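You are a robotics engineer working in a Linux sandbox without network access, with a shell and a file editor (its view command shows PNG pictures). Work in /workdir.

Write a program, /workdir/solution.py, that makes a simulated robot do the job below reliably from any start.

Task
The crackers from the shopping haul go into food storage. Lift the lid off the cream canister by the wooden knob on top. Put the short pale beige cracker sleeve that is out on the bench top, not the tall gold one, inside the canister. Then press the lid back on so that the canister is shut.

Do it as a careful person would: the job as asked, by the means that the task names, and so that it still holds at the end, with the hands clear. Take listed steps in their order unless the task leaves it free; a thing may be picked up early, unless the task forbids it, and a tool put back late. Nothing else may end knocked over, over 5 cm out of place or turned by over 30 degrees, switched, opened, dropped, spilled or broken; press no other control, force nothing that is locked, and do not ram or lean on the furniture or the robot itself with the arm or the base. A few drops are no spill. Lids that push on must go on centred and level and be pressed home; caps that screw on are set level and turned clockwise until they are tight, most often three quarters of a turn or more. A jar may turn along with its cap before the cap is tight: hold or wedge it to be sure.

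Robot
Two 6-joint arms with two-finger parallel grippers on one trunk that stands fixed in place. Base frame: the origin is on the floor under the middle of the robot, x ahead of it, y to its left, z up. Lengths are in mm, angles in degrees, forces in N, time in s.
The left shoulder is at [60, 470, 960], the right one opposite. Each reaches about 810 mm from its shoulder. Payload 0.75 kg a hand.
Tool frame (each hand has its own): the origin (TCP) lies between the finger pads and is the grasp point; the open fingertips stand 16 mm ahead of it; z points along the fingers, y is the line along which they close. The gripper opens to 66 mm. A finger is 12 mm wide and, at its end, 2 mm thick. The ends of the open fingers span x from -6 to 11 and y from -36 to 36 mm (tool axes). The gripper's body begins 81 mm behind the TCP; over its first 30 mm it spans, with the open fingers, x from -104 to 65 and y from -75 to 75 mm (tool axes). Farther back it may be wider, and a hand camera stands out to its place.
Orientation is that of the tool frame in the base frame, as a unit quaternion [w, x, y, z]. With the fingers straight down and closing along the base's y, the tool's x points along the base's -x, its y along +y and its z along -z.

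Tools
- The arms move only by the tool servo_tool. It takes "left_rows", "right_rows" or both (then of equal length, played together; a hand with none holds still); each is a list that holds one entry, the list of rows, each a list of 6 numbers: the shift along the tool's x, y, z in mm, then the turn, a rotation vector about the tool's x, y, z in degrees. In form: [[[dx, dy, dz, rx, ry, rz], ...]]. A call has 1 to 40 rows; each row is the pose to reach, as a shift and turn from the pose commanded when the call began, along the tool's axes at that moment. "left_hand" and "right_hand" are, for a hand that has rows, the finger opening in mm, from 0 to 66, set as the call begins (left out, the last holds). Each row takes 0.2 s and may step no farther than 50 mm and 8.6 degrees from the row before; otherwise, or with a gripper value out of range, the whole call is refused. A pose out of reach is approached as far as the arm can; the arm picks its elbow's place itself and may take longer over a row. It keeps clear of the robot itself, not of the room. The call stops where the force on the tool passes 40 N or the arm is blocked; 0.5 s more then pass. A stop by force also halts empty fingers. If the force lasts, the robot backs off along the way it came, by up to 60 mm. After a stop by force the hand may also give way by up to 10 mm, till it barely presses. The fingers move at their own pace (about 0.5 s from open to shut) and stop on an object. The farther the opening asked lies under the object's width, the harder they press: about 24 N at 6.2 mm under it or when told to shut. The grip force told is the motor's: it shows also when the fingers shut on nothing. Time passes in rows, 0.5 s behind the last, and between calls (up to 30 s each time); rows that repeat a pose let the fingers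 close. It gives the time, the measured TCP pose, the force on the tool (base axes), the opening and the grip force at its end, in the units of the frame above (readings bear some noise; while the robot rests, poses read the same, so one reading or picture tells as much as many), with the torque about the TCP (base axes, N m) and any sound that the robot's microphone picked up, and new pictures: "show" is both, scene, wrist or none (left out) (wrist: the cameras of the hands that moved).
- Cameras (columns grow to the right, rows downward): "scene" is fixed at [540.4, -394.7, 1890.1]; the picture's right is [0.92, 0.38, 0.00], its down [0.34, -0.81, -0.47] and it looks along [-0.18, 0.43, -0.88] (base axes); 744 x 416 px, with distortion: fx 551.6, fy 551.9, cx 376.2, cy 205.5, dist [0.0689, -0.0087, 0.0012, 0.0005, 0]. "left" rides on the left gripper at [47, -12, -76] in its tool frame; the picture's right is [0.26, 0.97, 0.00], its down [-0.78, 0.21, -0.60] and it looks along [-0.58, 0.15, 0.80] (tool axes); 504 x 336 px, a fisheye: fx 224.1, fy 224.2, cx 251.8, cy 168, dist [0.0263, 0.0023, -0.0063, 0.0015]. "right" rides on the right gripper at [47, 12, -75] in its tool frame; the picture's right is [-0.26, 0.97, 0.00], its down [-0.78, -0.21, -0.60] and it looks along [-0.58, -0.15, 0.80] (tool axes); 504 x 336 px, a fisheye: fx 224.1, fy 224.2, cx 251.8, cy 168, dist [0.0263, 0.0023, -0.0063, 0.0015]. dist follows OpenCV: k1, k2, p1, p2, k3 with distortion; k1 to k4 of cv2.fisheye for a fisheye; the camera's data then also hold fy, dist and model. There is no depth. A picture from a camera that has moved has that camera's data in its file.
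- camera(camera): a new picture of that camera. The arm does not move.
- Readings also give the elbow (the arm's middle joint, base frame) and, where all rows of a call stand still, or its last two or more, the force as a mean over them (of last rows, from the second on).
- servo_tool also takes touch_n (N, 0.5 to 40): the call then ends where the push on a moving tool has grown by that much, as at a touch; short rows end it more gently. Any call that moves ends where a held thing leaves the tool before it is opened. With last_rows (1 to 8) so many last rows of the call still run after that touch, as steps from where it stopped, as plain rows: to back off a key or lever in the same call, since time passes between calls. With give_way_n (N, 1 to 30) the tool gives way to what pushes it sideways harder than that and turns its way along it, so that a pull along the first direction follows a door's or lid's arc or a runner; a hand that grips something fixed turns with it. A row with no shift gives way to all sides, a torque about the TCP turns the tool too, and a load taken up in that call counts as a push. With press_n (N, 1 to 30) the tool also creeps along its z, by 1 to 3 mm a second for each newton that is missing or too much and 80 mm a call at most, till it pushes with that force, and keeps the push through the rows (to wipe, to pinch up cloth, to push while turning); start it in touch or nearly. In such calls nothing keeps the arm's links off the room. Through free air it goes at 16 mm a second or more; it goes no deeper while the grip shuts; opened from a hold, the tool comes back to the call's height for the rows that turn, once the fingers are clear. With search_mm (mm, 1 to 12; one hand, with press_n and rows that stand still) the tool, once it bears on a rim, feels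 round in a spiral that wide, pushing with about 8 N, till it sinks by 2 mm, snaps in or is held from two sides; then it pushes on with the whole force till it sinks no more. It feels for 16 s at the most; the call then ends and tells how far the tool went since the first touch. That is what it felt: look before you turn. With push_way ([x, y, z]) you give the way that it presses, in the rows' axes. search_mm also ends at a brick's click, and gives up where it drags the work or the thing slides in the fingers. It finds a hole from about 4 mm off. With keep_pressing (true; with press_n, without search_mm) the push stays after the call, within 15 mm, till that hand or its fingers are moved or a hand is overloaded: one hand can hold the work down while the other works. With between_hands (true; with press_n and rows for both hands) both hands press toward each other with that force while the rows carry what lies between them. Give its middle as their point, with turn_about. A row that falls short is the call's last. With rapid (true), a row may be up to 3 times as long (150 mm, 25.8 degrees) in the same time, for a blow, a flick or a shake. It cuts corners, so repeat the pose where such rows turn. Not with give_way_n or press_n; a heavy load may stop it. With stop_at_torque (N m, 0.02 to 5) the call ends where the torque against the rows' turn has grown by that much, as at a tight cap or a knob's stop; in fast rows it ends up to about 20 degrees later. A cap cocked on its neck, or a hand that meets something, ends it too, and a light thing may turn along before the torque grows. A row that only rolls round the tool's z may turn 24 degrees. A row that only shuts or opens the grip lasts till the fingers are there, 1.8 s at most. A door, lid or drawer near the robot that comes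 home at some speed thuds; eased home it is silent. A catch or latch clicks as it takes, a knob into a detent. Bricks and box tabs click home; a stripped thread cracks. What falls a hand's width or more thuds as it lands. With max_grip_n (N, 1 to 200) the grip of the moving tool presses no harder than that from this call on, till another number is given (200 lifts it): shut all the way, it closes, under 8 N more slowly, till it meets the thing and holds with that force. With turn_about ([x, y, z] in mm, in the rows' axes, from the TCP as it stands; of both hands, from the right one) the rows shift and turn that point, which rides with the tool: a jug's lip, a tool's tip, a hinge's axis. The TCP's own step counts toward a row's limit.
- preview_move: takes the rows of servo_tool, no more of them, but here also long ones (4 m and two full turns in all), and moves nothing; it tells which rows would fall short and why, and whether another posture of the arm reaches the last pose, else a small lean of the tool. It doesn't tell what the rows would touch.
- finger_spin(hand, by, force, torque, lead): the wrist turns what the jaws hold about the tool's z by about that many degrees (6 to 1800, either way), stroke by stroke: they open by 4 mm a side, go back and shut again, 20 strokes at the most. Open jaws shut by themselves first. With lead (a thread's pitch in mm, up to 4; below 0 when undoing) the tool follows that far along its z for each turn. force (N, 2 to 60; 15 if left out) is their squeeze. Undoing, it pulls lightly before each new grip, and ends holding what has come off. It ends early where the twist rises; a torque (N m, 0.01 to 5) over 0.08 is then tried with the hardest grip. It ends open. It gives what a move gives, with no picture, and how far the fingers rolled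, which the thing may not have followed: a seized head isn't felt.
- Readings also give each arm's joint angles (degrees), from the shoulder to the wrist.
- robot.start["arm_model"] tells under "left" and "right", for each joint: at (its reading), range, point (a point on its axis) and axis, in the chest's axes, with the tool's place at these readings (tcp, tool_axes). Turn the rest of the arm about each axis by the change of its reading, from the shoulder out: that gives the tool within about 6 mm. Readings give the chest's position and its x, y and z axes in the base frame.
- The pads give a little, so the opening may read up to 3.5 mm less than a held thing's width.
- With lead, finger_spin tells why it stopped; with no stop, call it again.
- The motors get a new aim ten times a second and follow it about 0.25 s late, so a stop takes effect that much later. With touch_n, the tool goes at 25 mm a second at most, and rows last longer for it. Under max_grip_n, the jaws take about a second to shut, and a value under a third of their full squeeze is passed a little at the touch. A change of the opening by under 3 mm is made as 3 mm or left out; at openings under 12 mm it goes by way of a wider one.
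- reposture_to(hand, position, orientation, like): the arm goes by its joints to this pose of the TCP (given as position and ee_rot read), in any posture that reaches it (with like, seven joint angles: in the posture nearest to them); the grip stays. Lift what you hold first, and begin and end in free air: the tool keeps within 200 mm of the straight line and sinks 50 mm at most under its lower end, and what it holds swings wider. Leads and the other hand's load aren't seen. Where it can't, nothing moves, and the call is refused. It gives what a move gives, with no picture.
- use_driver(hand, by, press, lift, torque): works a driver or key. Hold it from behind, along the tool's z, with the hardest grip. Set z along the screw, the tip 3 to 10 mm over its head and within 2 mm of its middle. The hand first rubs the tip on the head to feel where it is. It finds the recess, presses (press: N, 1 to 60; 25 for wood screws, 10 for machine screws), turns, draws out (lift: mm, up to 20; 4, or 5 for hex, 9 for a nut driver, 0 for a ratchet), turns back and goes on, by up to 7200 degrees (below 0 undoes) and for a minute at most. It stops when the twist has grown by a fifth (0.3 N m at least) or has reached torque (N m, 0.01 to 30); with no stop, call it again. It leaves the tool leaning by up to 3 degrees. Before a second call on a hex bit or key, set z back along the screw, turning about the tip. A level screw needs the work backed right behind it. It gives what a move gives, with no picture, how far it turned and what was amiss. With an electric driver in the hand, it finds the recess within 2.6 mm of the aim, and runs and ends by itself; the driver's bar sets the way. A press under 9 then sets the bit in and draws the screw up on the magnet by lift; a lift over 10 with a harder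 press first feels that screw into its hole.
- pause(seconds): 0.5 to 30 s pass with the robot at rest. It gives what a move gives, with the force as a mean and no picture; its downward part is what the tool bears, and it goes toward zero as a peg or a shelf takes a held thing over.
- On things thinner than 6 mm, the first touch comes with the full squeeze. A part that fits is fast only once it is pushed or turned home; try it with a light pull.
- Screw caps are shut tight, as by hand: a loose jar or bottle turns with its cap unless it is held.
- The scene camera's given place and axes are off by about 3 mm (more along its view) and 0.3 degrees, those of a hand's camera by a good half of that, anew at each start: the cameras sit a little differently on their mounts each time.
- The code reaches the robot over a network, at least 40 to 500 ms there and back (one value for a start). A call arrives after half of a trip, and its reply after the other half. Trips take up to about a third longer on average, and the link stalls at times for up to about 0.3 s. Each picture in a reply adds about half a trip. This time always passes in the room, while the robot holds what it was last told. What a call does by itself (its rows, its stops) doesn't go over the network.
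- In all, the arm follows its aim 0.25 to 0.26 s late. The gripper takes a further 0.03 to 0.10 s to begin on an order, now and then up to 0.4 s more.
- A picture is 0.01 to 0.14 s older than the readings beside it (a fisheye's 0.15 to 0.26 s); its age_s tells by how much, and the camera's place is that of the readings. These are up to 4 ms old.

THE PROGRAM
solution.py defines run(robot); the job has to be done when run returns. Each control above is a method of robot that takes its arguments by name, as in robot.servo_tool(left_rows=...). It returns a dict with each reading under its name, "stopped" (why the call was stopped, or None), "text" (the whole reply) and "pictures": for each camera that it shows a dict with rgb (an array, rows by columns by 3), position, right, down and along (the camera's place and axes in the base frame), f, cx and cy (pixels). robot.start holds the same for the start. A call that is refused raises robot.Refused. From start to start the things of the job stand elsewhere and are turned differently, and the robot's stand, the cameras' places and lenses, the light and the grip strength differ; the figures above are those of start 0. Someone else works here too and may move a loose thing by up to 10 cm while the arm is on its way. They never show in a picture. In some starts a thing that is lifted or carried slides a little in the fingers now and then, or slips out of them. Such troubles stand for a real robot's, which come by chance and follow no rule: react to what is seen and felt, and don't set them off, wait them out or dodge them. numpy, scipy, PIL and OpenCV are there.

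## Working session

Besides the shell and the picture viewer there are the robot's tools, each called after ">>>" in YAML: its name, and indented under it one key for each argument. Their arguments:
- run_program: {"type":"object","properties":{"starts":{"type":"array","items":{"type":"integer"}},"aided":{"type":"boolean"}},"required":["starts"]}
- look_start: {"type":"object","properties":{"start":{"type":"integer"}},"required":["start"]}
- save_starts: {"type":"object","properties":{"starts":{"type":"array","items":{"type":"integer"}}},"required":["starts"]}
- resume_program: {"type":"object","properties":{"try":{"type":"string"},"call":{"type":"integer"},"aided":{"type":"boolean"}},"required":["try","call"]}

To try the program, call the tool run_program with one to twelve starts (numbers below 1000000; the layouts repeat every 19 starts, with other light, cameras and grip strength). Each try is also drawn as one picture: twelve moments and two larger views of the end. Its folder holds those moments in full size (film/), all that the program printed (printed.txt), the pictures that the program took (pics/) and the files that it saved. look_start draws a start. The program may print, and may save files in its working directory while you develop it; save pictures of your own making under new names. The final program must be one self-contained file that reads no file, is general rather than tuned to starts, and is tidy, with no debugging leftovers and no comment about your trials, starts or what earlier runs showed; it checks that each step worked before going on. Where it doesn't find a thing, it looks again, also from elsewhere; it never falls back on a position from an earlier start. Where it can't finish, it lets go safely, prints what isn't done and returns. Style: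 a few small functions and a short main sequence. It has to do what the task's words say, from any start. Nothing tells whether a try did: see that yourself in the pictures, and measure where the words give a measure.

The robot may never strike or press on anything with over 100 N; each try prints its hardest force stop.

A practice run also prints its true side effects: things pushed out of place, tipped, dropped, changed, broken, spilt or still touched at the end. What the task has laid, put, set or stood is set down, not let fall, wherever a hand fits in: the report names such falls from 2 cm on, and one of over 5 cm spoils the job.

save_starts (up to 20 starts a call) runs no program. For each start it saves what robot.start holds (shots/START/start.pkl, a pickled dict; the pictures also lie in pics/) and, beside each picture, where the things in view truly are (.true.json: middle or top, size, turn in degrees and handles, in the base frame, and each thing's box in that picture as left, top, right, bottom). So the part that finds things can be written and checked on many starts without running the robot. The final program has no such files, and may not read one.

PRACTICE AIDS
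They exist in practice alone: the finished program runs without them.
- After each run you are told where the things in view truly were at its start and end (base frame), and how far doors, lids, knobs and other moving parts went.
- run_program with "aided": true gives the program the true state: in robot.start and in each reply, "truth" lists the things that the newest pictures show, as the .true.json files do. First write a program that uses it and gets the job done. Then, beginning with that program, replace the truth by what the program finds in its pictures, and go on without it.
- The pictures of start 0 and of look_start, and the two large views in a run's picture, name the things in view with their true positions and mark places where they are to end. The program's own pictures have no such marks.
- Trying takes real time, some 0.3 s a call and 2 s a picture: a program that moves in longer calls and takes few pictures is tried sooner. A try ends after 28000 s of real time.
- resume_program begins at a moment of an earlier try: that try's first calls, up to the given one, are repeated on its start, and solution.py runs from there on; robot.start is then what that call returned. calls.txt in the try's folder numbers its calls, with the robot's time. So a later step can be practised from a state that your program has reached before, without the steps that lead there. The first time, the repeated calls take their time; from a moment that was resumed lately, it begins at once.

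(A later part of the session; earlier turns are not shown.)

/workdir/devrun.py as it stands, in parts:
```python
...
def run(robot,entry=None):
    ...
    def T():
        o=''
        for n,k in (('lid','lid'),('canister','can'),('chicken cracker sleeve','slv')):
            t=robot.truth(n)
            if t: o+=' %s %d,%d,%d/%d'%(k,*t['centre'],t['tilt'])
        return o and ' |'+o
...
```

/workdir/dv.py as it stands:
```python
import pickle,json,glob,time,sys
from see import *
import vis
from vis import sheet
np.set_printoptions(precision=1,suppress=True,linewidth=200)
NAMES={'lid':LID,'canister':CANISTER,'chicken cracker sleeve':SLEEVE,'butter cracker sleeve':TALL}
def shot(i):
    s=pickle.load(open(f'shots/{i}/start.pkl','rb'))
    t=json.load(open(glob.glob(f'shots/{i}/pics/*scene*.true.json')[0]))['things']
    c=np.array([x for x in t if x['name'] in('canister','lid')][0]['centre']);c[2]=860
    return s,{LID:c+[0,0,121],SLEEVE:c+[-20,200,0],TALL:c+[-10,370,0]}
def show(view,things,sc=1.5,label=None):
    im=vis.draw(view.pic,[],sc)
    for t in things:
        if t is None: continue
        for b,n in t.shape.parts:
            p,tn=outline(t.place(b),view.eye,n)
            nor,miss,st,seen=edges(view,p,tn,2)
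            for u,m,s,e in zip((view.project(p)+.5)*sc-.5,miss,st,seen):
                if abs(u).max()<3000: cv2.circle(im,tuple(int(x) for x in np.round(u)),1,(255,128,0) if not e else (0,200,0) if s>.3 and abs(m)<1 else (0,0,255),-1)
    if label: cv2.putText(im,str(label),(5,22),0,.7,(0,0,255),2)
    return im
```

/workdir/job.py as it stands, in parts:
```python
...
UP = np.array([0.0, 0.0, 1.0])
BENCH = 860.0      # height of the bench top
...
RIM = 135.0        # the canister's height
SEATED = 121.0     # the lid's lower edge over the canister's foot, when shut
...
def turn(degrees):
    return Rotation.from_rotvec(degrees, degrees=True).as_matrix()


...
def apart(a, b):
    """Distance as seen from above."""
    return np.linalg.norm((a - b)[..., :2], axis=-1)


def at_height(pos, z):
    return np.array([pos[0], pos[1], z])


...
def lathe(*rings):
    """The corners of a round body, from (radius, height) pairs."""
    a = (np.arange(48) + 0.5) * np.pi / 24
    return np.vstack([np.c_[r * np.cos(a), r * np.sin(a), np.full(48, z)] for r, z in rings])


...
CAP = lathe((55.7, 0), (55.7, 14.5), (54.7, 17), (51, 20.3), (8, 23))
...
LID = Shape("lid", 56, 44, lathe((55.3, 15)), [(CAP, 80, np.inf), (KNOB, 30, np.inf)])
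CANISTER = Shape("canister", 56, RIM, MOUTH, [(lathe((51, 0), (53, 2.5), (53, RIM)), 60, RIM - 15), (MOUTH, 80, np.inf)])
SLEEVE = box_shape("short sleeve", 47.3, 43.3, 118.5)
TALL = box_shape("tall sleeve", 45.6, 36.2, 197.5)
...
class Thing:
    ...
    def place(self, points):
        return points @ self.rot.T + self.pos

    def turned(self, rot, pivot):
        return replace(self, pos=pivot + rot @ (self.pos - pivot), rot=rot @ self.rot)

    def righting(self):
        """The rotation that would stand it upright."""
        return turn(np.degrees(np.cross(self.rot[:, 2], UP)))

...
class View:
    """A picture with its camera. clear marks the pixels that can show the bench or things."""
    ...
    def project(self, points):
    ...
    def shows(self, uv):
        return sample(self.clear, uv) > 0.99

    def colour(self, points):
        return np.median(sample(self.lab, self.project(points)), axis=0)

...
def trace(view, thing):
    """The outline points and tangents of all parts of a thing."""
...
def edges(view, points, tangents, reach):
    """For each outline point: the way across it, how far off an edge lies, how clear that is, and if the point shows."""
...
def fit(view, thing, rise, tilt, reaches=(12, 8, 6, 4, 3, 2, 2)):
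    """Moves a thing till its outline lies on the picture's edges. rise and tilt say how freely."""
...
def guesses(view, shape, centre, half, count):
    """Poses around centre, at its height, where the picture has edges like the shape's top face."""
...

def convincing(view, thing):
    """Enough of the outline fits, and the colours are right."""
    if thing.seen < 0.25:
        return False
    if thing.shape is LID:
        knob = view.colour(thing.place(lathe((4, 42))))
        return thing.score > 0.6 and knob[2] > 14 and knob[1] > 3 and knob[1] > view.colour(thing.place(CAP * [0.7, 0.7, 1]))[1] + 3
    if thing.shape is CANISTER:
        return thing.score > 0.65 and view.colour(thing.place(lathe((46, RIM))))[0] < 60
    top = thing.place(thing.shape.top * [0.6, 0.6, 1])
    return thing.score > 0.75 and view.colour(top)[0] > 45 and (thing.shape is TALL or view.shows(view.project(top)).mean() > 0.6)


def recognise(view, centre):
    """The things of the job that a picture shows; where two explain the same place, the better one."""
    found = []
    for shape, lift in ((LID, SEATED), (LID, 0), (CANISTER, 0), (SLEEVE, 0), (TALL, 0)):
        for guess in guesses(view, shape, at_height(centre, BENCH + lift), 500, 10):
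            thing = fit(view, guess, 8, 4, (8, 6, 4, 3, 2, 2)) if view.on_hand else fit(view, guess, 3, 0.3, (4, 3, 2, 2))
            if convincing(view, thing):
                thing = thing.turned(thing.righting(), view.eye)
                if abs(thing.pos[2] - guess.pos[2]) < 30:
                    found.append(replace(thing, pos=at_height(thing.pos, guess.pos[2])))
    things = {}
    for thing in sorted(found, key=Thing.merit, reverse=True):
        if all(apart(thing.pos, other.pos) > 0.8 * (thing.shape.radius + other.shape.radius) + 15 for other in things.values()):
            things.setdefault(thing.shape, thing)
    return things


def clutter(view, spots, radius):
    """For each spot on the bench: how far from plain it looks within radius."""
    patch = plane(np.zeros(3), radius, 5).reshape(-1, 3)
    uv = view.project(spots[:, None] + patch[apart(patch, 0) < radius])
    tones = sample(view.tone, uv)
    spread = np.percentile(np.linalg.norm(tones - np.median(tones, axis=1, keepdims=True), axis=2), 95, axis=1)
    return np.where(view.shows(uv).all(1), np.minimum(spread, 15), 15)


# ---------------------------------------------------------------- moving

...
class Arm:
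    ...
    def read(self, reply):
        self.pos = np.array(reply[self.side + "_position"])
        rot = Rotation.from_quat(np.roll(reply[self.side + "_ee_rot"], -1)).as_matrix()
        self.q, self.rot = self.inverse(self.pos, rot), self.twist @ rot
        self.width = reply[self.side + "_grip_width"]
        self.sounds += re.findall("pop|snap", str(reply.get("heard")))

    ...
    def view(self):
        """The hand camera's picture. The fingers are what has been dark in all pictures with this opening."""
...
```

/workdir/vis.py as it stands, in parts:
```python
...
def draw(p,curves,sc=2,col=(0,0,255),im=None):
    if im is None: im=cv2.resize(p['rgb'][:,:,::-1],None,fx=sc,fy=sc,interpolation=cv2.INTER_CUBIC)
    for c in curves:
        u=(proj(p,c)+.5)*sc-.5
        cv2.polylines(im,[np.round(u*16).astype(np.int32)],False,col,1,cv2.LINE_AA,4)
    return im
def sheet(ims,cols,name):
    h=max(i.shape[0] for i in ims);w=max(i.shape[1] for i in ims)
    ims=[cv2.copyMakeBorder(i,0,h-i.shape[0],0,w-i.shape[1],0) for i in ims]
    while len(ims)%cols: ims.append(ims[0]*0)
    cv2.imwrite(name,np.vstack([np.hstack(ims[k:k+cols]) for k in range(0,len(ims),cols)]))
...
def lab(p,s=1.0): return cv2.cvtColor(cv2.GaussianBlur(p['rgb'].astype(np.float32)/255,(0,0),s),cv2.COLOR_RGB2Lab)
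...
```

```bash
cd /workdir; cat runs/011_start0/dev.txt | cut -c1-220 | sed -n 9,48p
```

```text
 25    touch err [ 2.8 -0.9  4.5] w 18.9 ['pop']  | lid 500,-228,883/1 can 503,-46,927/0 slv 481,155,920/0
 31 survey 3 views 0.7s tall  [493 311 860] 0.85; short [482 145 860] 0.87; lid [ 499 -235  860] 0.98; canis [506 -54 860] 0.96  | lid 500,-229,882/0 can 503,-46,927/0 slv 481,155,920/0
 34 survey 3 views 0.7s tall  [494 311 860] 0.85; short [482 145 860] 0.92; lid [ 499 -235  860] 1.00; canis [506 -54 860] 0.96  | lid 500,-229,882/0 can 503,-46,927/0 slv 481,155,920/0
 34 PICK left short sleeve az 3 lean 30 swing 15 merit 21.2 goal [422.2  58.3 860. ]  | lid 500,-229,882/0 can 503,-46,927/0 slv 481,155,920/0
 36    see short sleeve [463.8 155.5 847.6] r[-2.   3.7  2. ] 0.99/1.00 tcp [ 418.1  141.  1134.7]  | lid 500,-229,882/0 can 503,-46,927/0 slv 481,155,920/0
 39    see short sleeve [480.7 165.5 857.7] r[-0.  -0.   3.3] 0.95/1.00 tcp [481.7 164.8 994.9]  | lid 500,-229,882/0 can 503,-46,927/0 slv 481,155,920/0
 42    see short sleeve [480.5 165.3 857.7] r[ 0. -0.  3.] 0.96/1.00 tcp [ 481.   165.2 1000.5]  | lid 500,-229,882/0 can 503,-46,927/0 slv 481,155,920/0
 44    see short sleeve [480.2 166.8 857.2] r[ 0.  -0.1  3.4] 0.95/0.91 tcp [480.  164.7 956.2]  | lid 500,-229,882/0 can 503,-46,927/0 slv 481,155,920/0
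 46    held short sleeve [476.9 168.1 857.4] r[0.9 1.9 2.8] 0.91/0.53 in hand [-52.1  -3.9  83.7] w 43.4  | lid 500,-229,882/0 can 503,-46,927/0 slv 482,156,920/0
 50    held short sleeve [423.6  78.5 873. ] r[-0.4 -0.1 18.7] 0.95/0.56 in hand [-48.5  -0.9  85.3] w 43.4  | lid 500,-229,882/0 can 503,-46,927/0 slv 425,68,936/0
 51    touch err [ 1.  -0.8  4.5] w 43.4 []  | lid 500,-229,882/0 can 503,-46,927/0 slv 422,68,920/0
 57 survey 3 views 0.7s tall  [493 311 860] 0.83; short [488 379 860] 0.75; lid [ 499 -235  860] 0.99; canis [506 -54 860] 0.96  | lid 500,-229,882/0 can 503,-46,927/0 slv 422,68,920/0
 57 BACK OFF None  | lid 500,-229,882/0 can 503,-46,927/0 slv 422,68,920/0
 60 survey 3 views 0.7s tall  [438  20 860] 0.80; short [497 250 860] 0.76; lid [ 499 -235  860] 1.00; canis [506 -54 860] 0.96  | lid 500,-229,882/0 can 503,-46,927/0 slv 422,68,920/0
 60 BACK OFF None  | lid 500,-229,882/0 can 503,-46,927/0 slv 422,68,920/0
 63 survey 3 views 0.7s tall  [436  21 860] 0.80; short [493 310 860] 0.77; lid [ 499 -235  860] 1.00; canis [506 -54 860] 0.96  | lid 500,-229,882/0 can 503,-46,927/0 slv 422,68,920/0
 63 BACK OFF None  | lid 500,-229,882/0 can 503,-46,927/0 slv 422,68,920/0
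 72 survey 5 views 3.6s tall  [494 312 860] 0.83; short [442  70 860] 0.92; lid [ 499 -235  860] 0.99; canis [505 -54 860] 0.96  | lid 500,-229,882/0 can 503,-46,927/0 slv 422,68,920/0
 72 PICK right short sleeve az 15 lean 55 swing 16 merit 11.2 goal [505. -54. 860.]  | lid 500,-229,882/0 can 503,-46,927/0 slv 422,68,920/0
 76    see short sleeve [406.3  79.8 848.1] r[ 3.1  3.1 14.9] 0.90/1.00 tcp [ 343.4   44.8 1122.7]  | lid 500,-229,882/0 can 503,-46,927/0 slv 422,68,920/0
 80    see short sleeve [420.6  63.3 856.2] r[ 0.   0.  13.6] 0.80/1.00 tcp [ 421.5   68.1 1001.1]  | lid 500,-229,882/0 can 503,-46,927/0 slv 422,68,920/0
 83    see short sleeve [421.   64.1 855.7] r[ 0.   0.  13.2] 0.80/1.00 tcp [ 421.3   63.3 1007.4]  | lid 500,-229,882/0 can 503,-46,927/0 slv 422,68,920/0
 85    see short sleeve [420.7  61.5 856. ] r[-0.   0.1 13.3] 0.80/1.00 tcp [421.1  63.8 964.4]  | lid 500,-229,882/0 can 503,-46,927/0 slv 422,68,920/0
 87    held short sleeve [420.6  63.1 857.6] r[ 1.   0.  13.3] 0.92/0.64 in hand [-87.4   1.   60.5] w 43.4  | lid 500,-229,882/0 can 503,-46,927/0 slv 422,69,920/0
 91    held short sleeve [ 424.7  -73.7 1024.5] r[  2.6 -15.7  12.7] 0.80/0.65 in hand [-87.7   1.4  60. ] w 43.4  | lid 500,-229,882/0 can 503,-46,927/0 slv 412,-70,1087/16
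 91 BACK OFF None  | lid 500,-229,882/0 can 503,-46,927/0 slv 412,-70,1087/16
 92    touch err [ 0.8  0.1 -1.8] w 43.4 ['pop']  | lid 500,-229,882/0 can 503,-46,927/0 slv 405,63,1087/16
 93    touch err [ 2.6  0.2 -1.2] w 43.4 ['pop']  | lid 500,-229,882/0 can 503,-46,927/0 slv 425,67,965/1
 94    touch err [ 2.1 -0.6  0.3] w 43.4 ['pop']  | lid 500,-229,882/0 can 503,-46,927/0 slv 424,68,920/1
 95    touch err [ 2.1 -1.1 -0.2] w 43.4 ['pop']  | lid 500,-229,882/0 can 503,-46,927/0 slv 424,67,920/0
106 survey 4 views 2.9s tall  [492 311 860] 0.85; short [432  85 860] 0.93; lid [ 499 -235  860] 0.99; canis [506 -54 860] 0.96  | lid 500,-229,882/0 can 503,-46,927/0 slv 424,67,920/0
106 PICK right short sleeve az 17 lean 55 swing 16 merit 11.2 goal [505.8 -53.8 860. ]  | lid 500,-229,882/0 can 503,-46,927/0 slv 424,67,920/0
110    see short sleeve [407.9  78.8 847.9] r[ 3.2  2.9 15.7] 0.88/1.00 tcp [ 336.7   53.4 1130.9]  | lid 500,-229,882/0 can 503,-46,927/0 slv 424,67,920/0
113    see short sleeve [422.1  62.1 856.7] r[-0.   0.1 14.4] 0.83/1.00 tcp [ 423.5   64.8 1004.3]  | lid 500,-229,882/0 can 503,-46,927/0 slv 424,67,920/0
115    see short sleeve [422.5  62.4 856.7] r[ 0.  -0.  14.2] 0.83/1.00 tcp [ 422.2   63.  1010.7]  | lid 500,-229,882/0 can 503,-46,927/0 slv 424,67,920/0
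117    see short sleeve [422.4  59.9 856. ] r[ 0.   0.2 13.4] 0.82/0.95 tcp [422.2  61.5 961.7]  | lid 500,-229,882/0 can 503,-46,927/0 slv 424,67,920/0
119    see short sleeve [422.5  60.5 856.8] r[ 0.   0.  13.4] 0.82/0.89 tcp [423.3  60.  962.4]  | lid 500,-229,882/0 can 503,-46,927/0 slv 424,67,920/0
121    held short sleeve [422.7  60.9 857. ] r[ 1.1  0.2 12.3] 0.84/0.64 in hand [-86.9  -1.4  59.8] w 43.5  | lid 500,-229,882/0 can 503,-46,927/0 slv 424,66,920/1
125    held short sleeve [ 429.3  -77.2 1027.2] r[  4.5 -15.7  13.1] 0.76/0.64 in hand [-86.3  -1.   59.3] w 43.5  | lid 500,-229,882/0 can 503,-46,927/0 slv 417,-76,1090/16
125 BACK OFF None  | lid 500,-229,882/0 can 503,-46,927/0 slv 417,-76,1090/16
```

```bash
cd /workdir; python - <<'E'
import pickle,cv2
from vis import sheet
L=pickle.load(open('runs/011_start0/log.pkl','rb'));ims=[]
for i in (55,56,57,69,72,76,85,87,91):
    for c,p in (L[i].get('pictures') or {}).items():
        im=p['rgb'][:,:,::-1].copy()
        if c=='scene': im=im[60:396,200:704].copy()
        cv2.putText(im,f'{i} {c}',(5,20),0,.6,(0,0,255),2);ims.append(im)
sheet(ims,3,'view/a.png')
E
```

```text
(no output)
```

View /workdir/view/a.png

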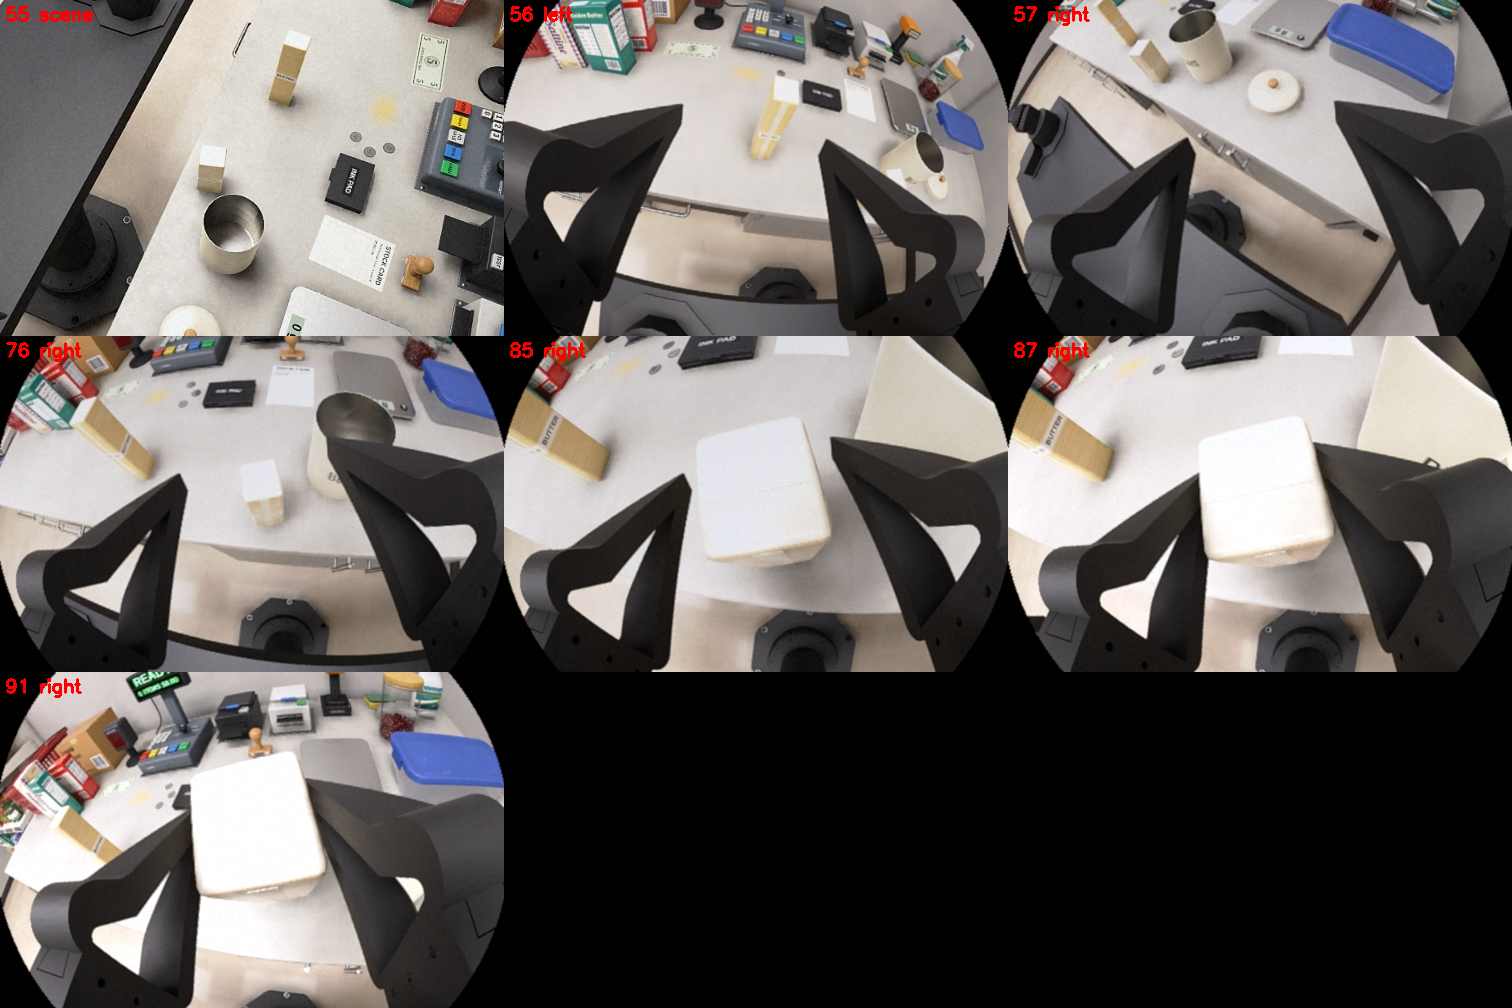

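```bash
cd /workdir; cat > t_g.py <<'E'
import pickle,sys
from job import *
np.set_printoptions(precision=1,suppress=True,linewidth=200)
L=pickle.load(open('runs/011_start0/log.pkl','rb'))
for i in (55,58,61,5):
    v=View(L[i]['pictures']['scene'])
    for sh,p in ((SLEEVE,[422,58,860]),(TALL,[494,311,860])):
        g=guesses(v,sh,np.array([500.,0,860]),500,60)
        f=[fit(v,x,3,.3,(4,3,2,2)) for x in g]
        print(i,sh.name,[(k,g[k].pos[:2],round(x.score,2)) for k,x in enumerate(f) if apart(x.pos,np.array(p))<15],'false',[(k,x.pos[:2].round(),round(x.score,2)) for k,x in enumerate(f) if apart(x.pos,np.array(p))>15 and x.score>.7 and x.seen>.5])
E
python t_g.py | sed 's/np.float64//g;s/array//g'
```

```text
55 short sleeve [(10, ([423.,  61.]), (0.86))] false [(0, ([498., 250.]), (0.71)), (1, ([435.,  17.]), (0.75)), (2, ([493., 335.]), (0.72)), (3, ([494., 310.]), (0.76)), (8, ([489., 379.]), (0.75)), (9, ([816., 194.]), (0.71)), (11, ([918., 330.]), (0.72)), (15, ([903., 328.]), (0.7)), (16, ([816., 237.]), (0.71)), (21, ([ 268., -299.]), (0.71)), (26, ([ 268., -339.]), (0.77)), (35, ([830., 238.]), (0.7)), (42, ([817., 333.]), (0.76))]
55 tall sleeve [(8, ([492., 313.]), (0.83))] false [(7, ([435.,  22.]), (0.83)), (34, ([ 288., -347.]), (0.73)), (37, ([ 293., -305.]), (0.76)), (41, ([ 360., -167.]), (0.71)), (55, ([ 293., -269.]), (0.71)), (57, ([ 194., -402.]), (0.72))]
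58 short sleeve [(12, ([423.,  61.]), (0.88))] false [(0, ([498., 250.]), (0.76)), (2, ([494., 310.]), (0.74)), (9, ([490., 379.]), (0.71)), (11, ([918., 331.]), (0.74)), (13, ([903., 328.]), (0.73)), (14, ([660., 134.]), (0.77)), (25, ([ 268., -339.]), (0.71)), (38, ([944., 333.]), (0.74)), (52, ([487., -70.]), (0.72))]
58 tall sleeve [(10, ([492., 313.]), (0.83))] false [(8, ([435.,  22.]), (0.8)), (18, ([ 293., -305.]), (0.77)), (32, ([ 288., -347.]), (0.74))]
61 short sleeve [(11, ([420.,  61.]), (0.82))] false [(0, ([497., 250.]), (0.73)), (2, ([493., 336.]), (0.72)), (3, ([494., 310.]), (0.77)), (9, ([490., 379.]), (0.72)), (14, ([918., 331.]), (0.75)), (17, ([659., 134.]), (0.73)), (30, ([817., 237.]), (0.71)), (40, ([911., 195.]), (0.76)), (44, ([ 266., -341.]), (0.72)), (54, ([817., 333.]), (0.73)), (57, ([880., 314.]), (0.71))]
61 tall sleeve [(10, ([498., 313.]), (0.84))] false [(6, ([435.,  21.]), (0.8)), (20, ([ 293., -306.]), (0.7)), (25, ([ 288., -347.]), (0.71)), (41, ([ 194., -402.]), (0.72))]
5 short sleeve [] false [(0, ([497., 250.]), (0.74)), (1, ([494., 309.]), (0.8)), (4, ([493., 335.]), (0.73)), (5, ([482., 146.]), (0.87)), (9, ([489., 380.]), (0.86)), (12, ([918., 330.]), (0.75)), (16, ([903., 332.]), (0.74)), (27, ([ 266., -341.]), (0.74)), (43, ([880., 314.]), (0.74)), (47, ([817., 334.]), (0.71)), (51, ([882., 328.]), (0.71)), (57, ([910., 194.]), (0.76))]
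5 tall sleeve [(10, ([492., 313.]), (0.84))] false [(5, ([489.,  99.]), (0.73)), (13, ([675.,  66.]), (0.71)), (36, ([ 293., -305.]), (0.74)), (39, ([ 288., -347.]), (0.73))]
```

```bash
cd /workdir; cat > t_colr.py <<'E'
import pickle,sys,glob,json
from job import *
import dv
np.set_printoptions(precision=1,suppress=True,linewidth=200)
def feats(v,t):
    top=t.place(t.shape.top*[.6,.6,1])
    pts=t.place(np.vstack([t.shape.top[::4]*[.7,.7,h] for h in np.linspace(.05,.9,12)]))
    cross=v.eye+(pts-v.eye)*((top[0,2]-v.eye[2])/(pts[:,2:]-v.eye[2]))
    q=np.abs((cross-t.pos)@t.rot)[:,:2]; side=pts[(q>t.shape.top.max(0)[:2]+3).any(1)]
    side=side[v.shows(v.project(side))] if len(side) else side
    ring=t.place(lathe((70,0)));ring=ring[v.shows(v.project(ring))]
    f=lambda p:v.colour(p) if len(p)>3 else np.full(3,np.nan)
    return f(top),f(side),f(ring),len(side)
def tint(c): return 100*c[1:]/(c[0]+16)
def show(tag,v,t):
    a,b,c,n=feats(v,t)
    print(tag,t.shape.name[:5],'%.2f/%.2f'%(t.score,t.seen),'L %3.0f %3.0f %3.0f'%(a[0],b[0],c[0]),'bench',tint(c),'top-b',tint(a)-tint(c),'side-b',tint(b)-tint(c),n)
if __name__=='__main__':
  for sh,k in ((SLEEVE,dv.SLEEVE),(TALL,dv.TALL)):
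    for i in range(19):
        s,T=dv.shot(i);v=View(s['pictures']['scene'])
        t=max((fit(v,Thing(sh,T[k]+[dx,dy,0],turn(UP*90)),3,.3,(4,3,2,2)) for dx in(-6,0,6) for dy in (-6,0,6)),key=Thing.merit)
        if t.seen>.6: show(i,v,t)
E
python t_colr.py
```

```text
0 short 0.75/1.00 L  95  56  83 bench [0.1 4.9] top-b [-1.6 -1.8] side-b [ 3.7 17.6] 93
1 short 0.67/1.00 L  99  89  89 bench [-1.7  1.4] top-b [ 0.7 -0.2] side-b [-0.   8.4] 51
2 short 0.63/1.00 L  99 nan  78 bench [ 3.9 10.9] top-b [-7.4 -0.8] side-b [nan nan] 0
3 short 0.59/1.00 L  95  85  83 bench [1.4 8.5] top-b [ 0.1 -0.2] side-b [0.5 9.9] 53
4 short 0.59/1.00 L  84  72  62 bench [0.2 7. ] top-b [-1.2  4.8] side-b [2.1 9.1] 50
5 short 0.64/1.00 L  99  61  85 bench [-0.8 -2.5] top-b [0.7 2.6] side-b [ 1.3 12. ] 42
6 short 0.62/1.00 L 100  86  91 bench [-1.3  0.2] top-b [ 1.3 -0.1] side-b [ 0.5 12.5] 71
7 short 0.67/1.00 L  98  80  84 bench [1.8 9.8] top-b [-2.6 -2.1] side-b [ 2.7 10.1] 75
8 short 0.62/1.00 L  87  74  72 bench [ 1.7 12.4] top-b [-1.1 -0.2] side-b [ 3.  10.5] 54
9 short 0.71/1.00 L  84  45  64 bench [-3.9 -1.1] top-b [0.2 3.9] side-b [ 0.6 13.5] 84
10 short 0.68/1.00 L  89  71  77 bench [-2.9 -1.1] top-b [-0.5  2.6] side-b [ 1.6 12. ] 75
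11 short 0.58/1.00 L  93  77  77 bench [0.5 6. ] top-b [-0.2  1.3] side-b [2.1 9.5] 50
12 short 0.62/1.00 L  92  79  82 bench [3.9 8.1] top-b [-0.4 -0.1] side-b [ 0.9 12.4] 83
13 short 0.61/1.00 L  96  47  76 bench [-0.2  3.8] top-b [-0.3  1.4] side-b [ 0.9 15. ] 47
14 short 0.64/1.00 L 100  79  92 bench [-1.8  6.3] top-b [ 1.7 -6. ] side-b [ 2.4 12. ] 70
15 short 0.60/1.00 L  93 nan  76 bench [-2.3  3.1] top-b [-0.2  1.1] side-b [nan nan] 0
16 short 0.61/1.00 L  92 nan  77 bench [-0.3 10.1] top-b [-0.4 -1.1] side-b [nan nan] 0
17 short 0.62/1.00 L  95  60  82 bench [-2.   0.1] top-b [0.9 2.2] side-b [0.9 9.7] 35
18 short 0.65/1.00 L  84  73  75 bench [1.8 0.2] top-b [-0.2  5.9] side-b [ 1.7 12.2] 74
0 tall  0.69/1.00 L  95  58  84 bench [0.3 4.8] top-b [-1.  -3.9] side-b [ 4.8 33.8] 129
1 tall  0.65/1.00 L  97  73  88 bench [-1.7  2.1] top-b [0.2 1.6] side-b [ 1.  16.6] 109
3 tall  0.68/1.00 L  96  77  84 bench [1.5 8.6] top-b [-0.4 -0.6] side-b [ 1.2 16.9] 111
5 tall  0.67/1.00 L  99  63  87 bench [-0.6 -2.2] top-b [0.2 4.4] side-b [ 1.3 25.9] 108
6 tall  0.65/1.00 L  99  79  91 bench [-1.4 -0.1] top-b [1.1 0.2] side-b [ 0.6 20.4] 121
7 tall  0.48/1.00 L  96  76  78 bench [2.2 9.9] top-b [-2.2 -2.1] side-b [ 3.  18.3] 117
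8 tall  0.62/1.00 L  88  64  74 bench [ 1.6 12.7] top-b [-0.4  0.1] side-b [ 2.5 14.5] 106
9 tall  0.66/1.00 L  88  44  61 bench [-3.5 -1.2] top-b [0.3 2.6] side-b [ 0.6 33.1] 129
10 tall  0.57/1.00 L  88  68  78 bench [-2.9 -0.9] top-b [-0.5  3.4] side-b [ 0.6 14.5] 117
11 tall  0.66/1.00 L  94  73  79 bench [0.5 6. ] top-b [-0.1  1.3] side-b [ 2.2 15.4] 104
12 tall  0.59/1.00 L  90  78  80 bench [4. 8.] top-b [-0.9  1.5] side-b [-0.  13.1] 114
13 tall  0.72/1.00 L  93  52  72 bench [-0.2  4.7] top-b [0.1 3. ] side-b [ 2.1 20.4] 103
15 tall  0.70/1.00 L  92  61  78 bench [-2.2  3.3] top-b [-0.3  2.8] side-b [ 1.1 12.4] 40
16 tall  0.77/0.67 L  92  60  78 bench [-0.3 10.4] top-b [-0.3 -1.8] side-b [ 3.2 18.2] 75
17 tall  0.61/1.00 L  94  58  81 bench [-1.9  0.4] top-b [1.4 4.4] side-b [ 1.2 24.4] 102
18 tall  0.45/1.00 L  11  52  75 bench [1.9 0.1] top-b [ 0.3 -4.6] side-b [ 1.2 18.9] 120
```

```bash
cd /workdir; python - <<'E'
s=open('job.py').read()
a=s.index("def convincing");b=s.index("def clutter(")
s=s[:a]+'''def convincing(view, thing):
    """Enough of the outline fits, and the colours are right."""
    if thing.seen < 0.25:
        return False
    if thing.shape is LID:
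        knob = view.colour(thing.place(lathe((4, 42))))
        return thing.score > 0.6 and knob[2] > 14 and knob[1] > 3 and knob[1] > view.colour(thing.place(CAP * [0.7, 0.7, 1]))[1] + 3
    if thing.shape is CANISTER:
        return thing.score > 0.65 and view.colour(thing.place(lathe((46, RIM))))[0] < 60
    top = thing.place(thing.shape.top * [0.6, 0.6, 1])
    return thing.score > 0.7 and view.colour(top)[0] > 45 and (thing.shape is TALL or view.shows(view.project(top)).mean() > 0.6)


def wrapped(view, thing):
    """A sleeve's top is white, and its wrapper is yellower than the bench right down to its foot."""
    def yellow(points):
        light, _, b = view.colour(points)
        return 100 * b / (light + 16)

    eye = (view.eye - thing.pos) @ thing.rot
    way = np.eye(3)[np.abs(eye[:2]).argmax()] * np.sign(eye)
    face = lathe((5, 0))[::6] * (1 - np.abs(way)) + way * thing.shape.top.max(0)
    if abs(yellow(thing.place(thing.shape.top * [0.6, 0.6, 1])) - yellow(thing.place(lathe((70, 0))))) > 8:
        return False
    if eye @ way - face[0] @ way < 0.15 * eye[2]:
        return view.colour(thing.place(thing.shape.top * [0.6, 0.6, 1]))[0] > view.colour(thing.place(lathe((70, 0))))[0]
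    return yellow(thing.place(face + UP * 30)) > yellow(thing.place(face + way * 10)) + 4


def recognise(view):
    """The things of the job that a picture shows, the best match first."""
    found = []
    for shape, lift in ((LID, SEATED), (LID, 0), (CANISTER, 0), (SLEEVE, 0), (TALL, 0)):
        for guess in guesses(view, shape, np.array([480, 0, BENCH + lift]), 500, 30 if len(shape.yaws) > 1 else 10):
            thing = fit(view, guess, 8, 4, (8, 6, 4, 3, 2, 2)) if view.on_hand else fit(view, guess, 3, 0.3, (4, 3, 2, 2))
            if convincing(view, thing) and (len(shape.yaws) == 1 or wrapped(view, thing)):
                thing = thing.turned(thing.righting(), view.eye)
                if abs(thing.pos[2] - guess.pos[2]) < 30 and 250 < thing.pos[0] < 720:
                    found.append(replace(thing, pos=at_height(thing.pos, guess.pos[2])))
    return sorted(found, key=Thing.merit, reverse=True)


'''+s[b:]
open('job.py','w').write(s)
E
cat > t_rec.py <<'E'
import pickle,sys,time,glob
from job import *
np.set_printoptions(precision=1,suppress=True,linewidth=200)
NM={LID:'lid',CANISTER:'canister',SLEEVE:'chicken cracker sleeve',TALL:'butter cracker sleeve'}
def truth(L,i,name):
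    for l in L[i::-1]:
        for t in l.get('truth',[]) or []:
            if t['name']==name and (name!='lid' or 105<t['size'][0]<118 and t['size'][2]>40): return np.array(t['centre'])
def rep(tag,v,T):
    t0=time.time();f=recognise(v);o=[];seen=set();bad=[]
    for t in f:
        d=apart(t.pos,T[t.shape]) if T[t.shape] is not None else 999
        if d<(40 if v.on_hand else 20):
            if t.shape not in seen: o.append('%s %.2f/%.2f d%.0f'%(t.shape.name[:3],t.score,t.seen,d));seen.add(t.shape)
        else: bad.append('%s %d,%d,%d %.2f/%.2f'%(t.shape.name[:3],*t.pos,t.score,t.seen))
    print(tag,'; '.join(sorted(o)),' ## FALSE '+'; '.join(bad[:4]) if bad else '')
if sys.argv[1]=='shots':
    import dv
    for i in range(19):
        s,T=dv.shot(i);rep(i,View(s['pictures']['scene']),{LID:T[dv.LID],CANISTER:T[dv.LID],SLEEVE:T[dv.SLEEVE],TALL:T[dv.TALL]})
else:
  L=pickle.load(open(sys.argv[1]+'/log.pkl','rb'))
  idx=list(map(int,sys.argv[2:])) or [i+k for i,l in enumerate(L) if i and 'scene' in (l.get('pictures') or {}) for k in range(3) if i+k<len(L)]
  for i in idx:
    for c,p in (L[i].get('pictures') or {}).items():
        v=View(p)
        if v.on_hand: v.clear=1-cv2.dilate((v.lab[...,0]<36).astype(np.float32),np.ones((7,7)))
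        rep('%d %s'%(i,c),v,{k:truth(L,i,n) for k,n in NM.items()})
E
time python t_rec.py shots; python t_rec.py runs/011_start0 5 6 7 29 30 31 55 56 57 58 59 60 61 62 63
```

```text
0 lid 0.89/1.00 d6; sho 0.91/1.00 d10; tal 0.85/1.00 d14  ## FALSE lid 497,0,860 0.72/1.00
1 lid 0.82/1.00 d8; sho 0.95/1.00 d5; tal 0.92/1.00 d4 
2 lid 0.90/1.00 d5; sho 0.92/1.00 d5 
3 lid 0.86/1.00 d4; sho 0.98/1.00 d1; tal 0.96/1.00 d2 
4 lid 0.78/1.00 d12; sho 0.98/1.00 d8  ## FALSE tal 371,115,860 0.71/1.00
5 lid 1.00/1.00 d4; sho 0.98/1.00 d5; tal 0.95/1.00 d5 
6 lid 0.83/1.00 d5; sho 0.95/1.00 d6; tal 0.94/1.00 d7 
7 lid 0.77/1.00 d9; sho 0.91/1.00 d5; tal 0.94/1.00 d6 
8 lid 0.83/1.00 d4; sho 0.98/1.00 d3; tal 0.95/1.00 d3 
9 lid 0.81/1.00 d4; sho 0.97/1.00 d5; tal 0.90/1.00 d6 
10 lid 0.80/1.00 d2; sho 0.98/1.00 d6; tal 0.92/1.00 d5 
11 lid 0.84/1.00 d7; sho 1.00/1.00 d8; tal 0.97/1.00 d10 
12 lid 0.77/1.00 d6; sho 0.98/1.00 d3; tal 0.82/1.00 d5 
13 lid 0.81/1.00 d8; sho 0.92/1.00 d7; tal 0.98/1.00 d5  ## FALSE tal 496,150,860 0.75/1.00; lid 463,-65,860 0.70/1.00; sho 676,71,860 0.73/0.70; tal 676,72,860 0.72/0.71
14 lid 0.73/1.00 d6; sho 0.85/1.00 d8; tal 0.74/0.46 d8 
15 lid 0.73/1.00 d2; sho 0.87/1.00 d3; tal 0.99/1.00 d5  ## FALSE sho 538,280,860 0.87/1.00; tal 528,109,860 0.81/1.00
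16 lid 0.83/1.00 d4; sho 0.97/1.00 d5; tal 1.00/0.70 d4 
17 lid 1.00/1.00 d4; sho 0.92/1.00 d7; tal 0.96/1.00 d9 
18 lid 0.67/1.00 d4; sho 0.88/1.00 d6 
5 scene lid 0.94/1.00 d7; sho 0.88/1.00 d10; tal 0.85/1.00 d14  ## FALSE lid 498,-5,860 0.66/1.00
6 left  
7 right  
29 scene can 0.96/1.00 d8; lid 0.98/0.75 d6; sho 0.92/1.00 d10; tal 0.85/1.00 d14 
30 left  
31 right lid 0.78/1.00 d30 
55 scene can 0.96/1.00 d8; lid 0.99/0.75 d6; sho 0.83/1.00 d9; tal 0.85/1.00 d14 
56 left  
57 right lid 0.80/1.00 d20 
58 scene can 0.96/1.00 d8; lid 1.00/0.75 d6; sho 0.87/1.00 d9; tal 0.83/1.00 d14 
59 left  
60 right lid 0.78/1.00 d27 
61 scene can 0.96/1.00 d8; lid 1.00/0.75 d6; sho 0.82/1.00 d9; tal 0.84/1.00 d14 
62 left  
63 right  
real	0m14.537s
user	0m14.126s
sys	0m0.681s
```

```bash
cd /workdir; cat > t_g.py <<'E'
import pickle,sys
from job import *
import vis
np.set_printoptions(precision=1,suppress=True,linewidth=200)
def show(view,things,sc=1.5,label=None):
    im=vis.draw(view.pic,[],sc)
    for t in things:
        p,tn=trace(view,t)
        nor,miss,st,seen=edges(view,p,tn,2)
        for u,m,s,e in zip((view.project(p)+.5)*sc-.5,miss,st,seen):
            if abs(u).max()<3000: cv2.circle(im,tuple(int(x) for x in np.round(u)),1,(255,128,0) if not e else (0,200,0) if s>.3 and abs(m)<1 else (0,0,255),-1)
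    if label: cv2.putText(im,str(label),(5,22),0,.7,(0,0,255),2)
    return im
if __name__=='__main__':
  L=pickle.load(open('runs/011_start0/log.pkl','rb'));ims=[]
  for i,S in ((30,[481,155,860]),(31,[481,155,860]),(56,[422,68,860]),(57,[422,68,860])):
    v=View(list(L[i]['pictures'].values())[0]);v.clear=1-cv2.dilate((v.lab[...,0]<36).astype(np.float32),np.ones((7,7)));th=[]
    for sh,p in ((SLEEVE,S),(TALL,[491,325,860]),(CANISTER,[503,-46,860])):
        g=guesses(v,sh,np.array([480.,0,860]),500,60)
        f=[fit(v,x,8,4,(8,6,4,3,2,2)) for x in g]
        ok=[(k,x) for k,x in enumerate(f) if apart(x.turned(x.righting(),v.eye).pos,np.array(p))<45]
        print(i,sh.name,[(k,round(x.score,2),round(x.seen,2),convincing(v,x),sh is CANISTER or wrapped(v,x)) for k,x in ok])
        if ok: th.append(max((x for k,x in ok),key=Thing.merit))
    ims.append(show(v,th,1.6,i))
  vis.sheet(ims,2,'view/a.png')
E
python t_g.py | sed 's/np.float64//g;s/array//g;s/np\.//g'
```

```text
30 short sleeve [(2, (0.88), (0.52), True_, False_)]
30 tall sleeve [(3, (0.57), (0.81), False_, True_), (42, (0.5), (0.68), False_, False_)]
30 canister []
31 short sleeve [(30, (0.67), (1.0), False_, False)]
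31 tall sleeve [(1, (0.76), (1.0), True, False), (3, (0.78), (1.0), True, False), (10, (0.56), (1.0), False_, False)]
31 canister [(24, (0.41), (0.76), False_, True), (51, (0.5), (0.64), False_, True)]
56 short sleeve [(11, (1.0), (0.27), False_, False_)]
56 tall sleeve [(2, (0.62), (0.83), False_, True_)]
56 canister []
57 short sleeve [(7, (0.46), (1.0), False_, False)]
57 tall sleeve [(2, (0.75), (1.0), True, False), (7, (0.49), (1.0), False_, False)]
57 canister [(14, (0.55), (0.69), False_, True), (33, (0.43), (0.63), False_, True)]
```

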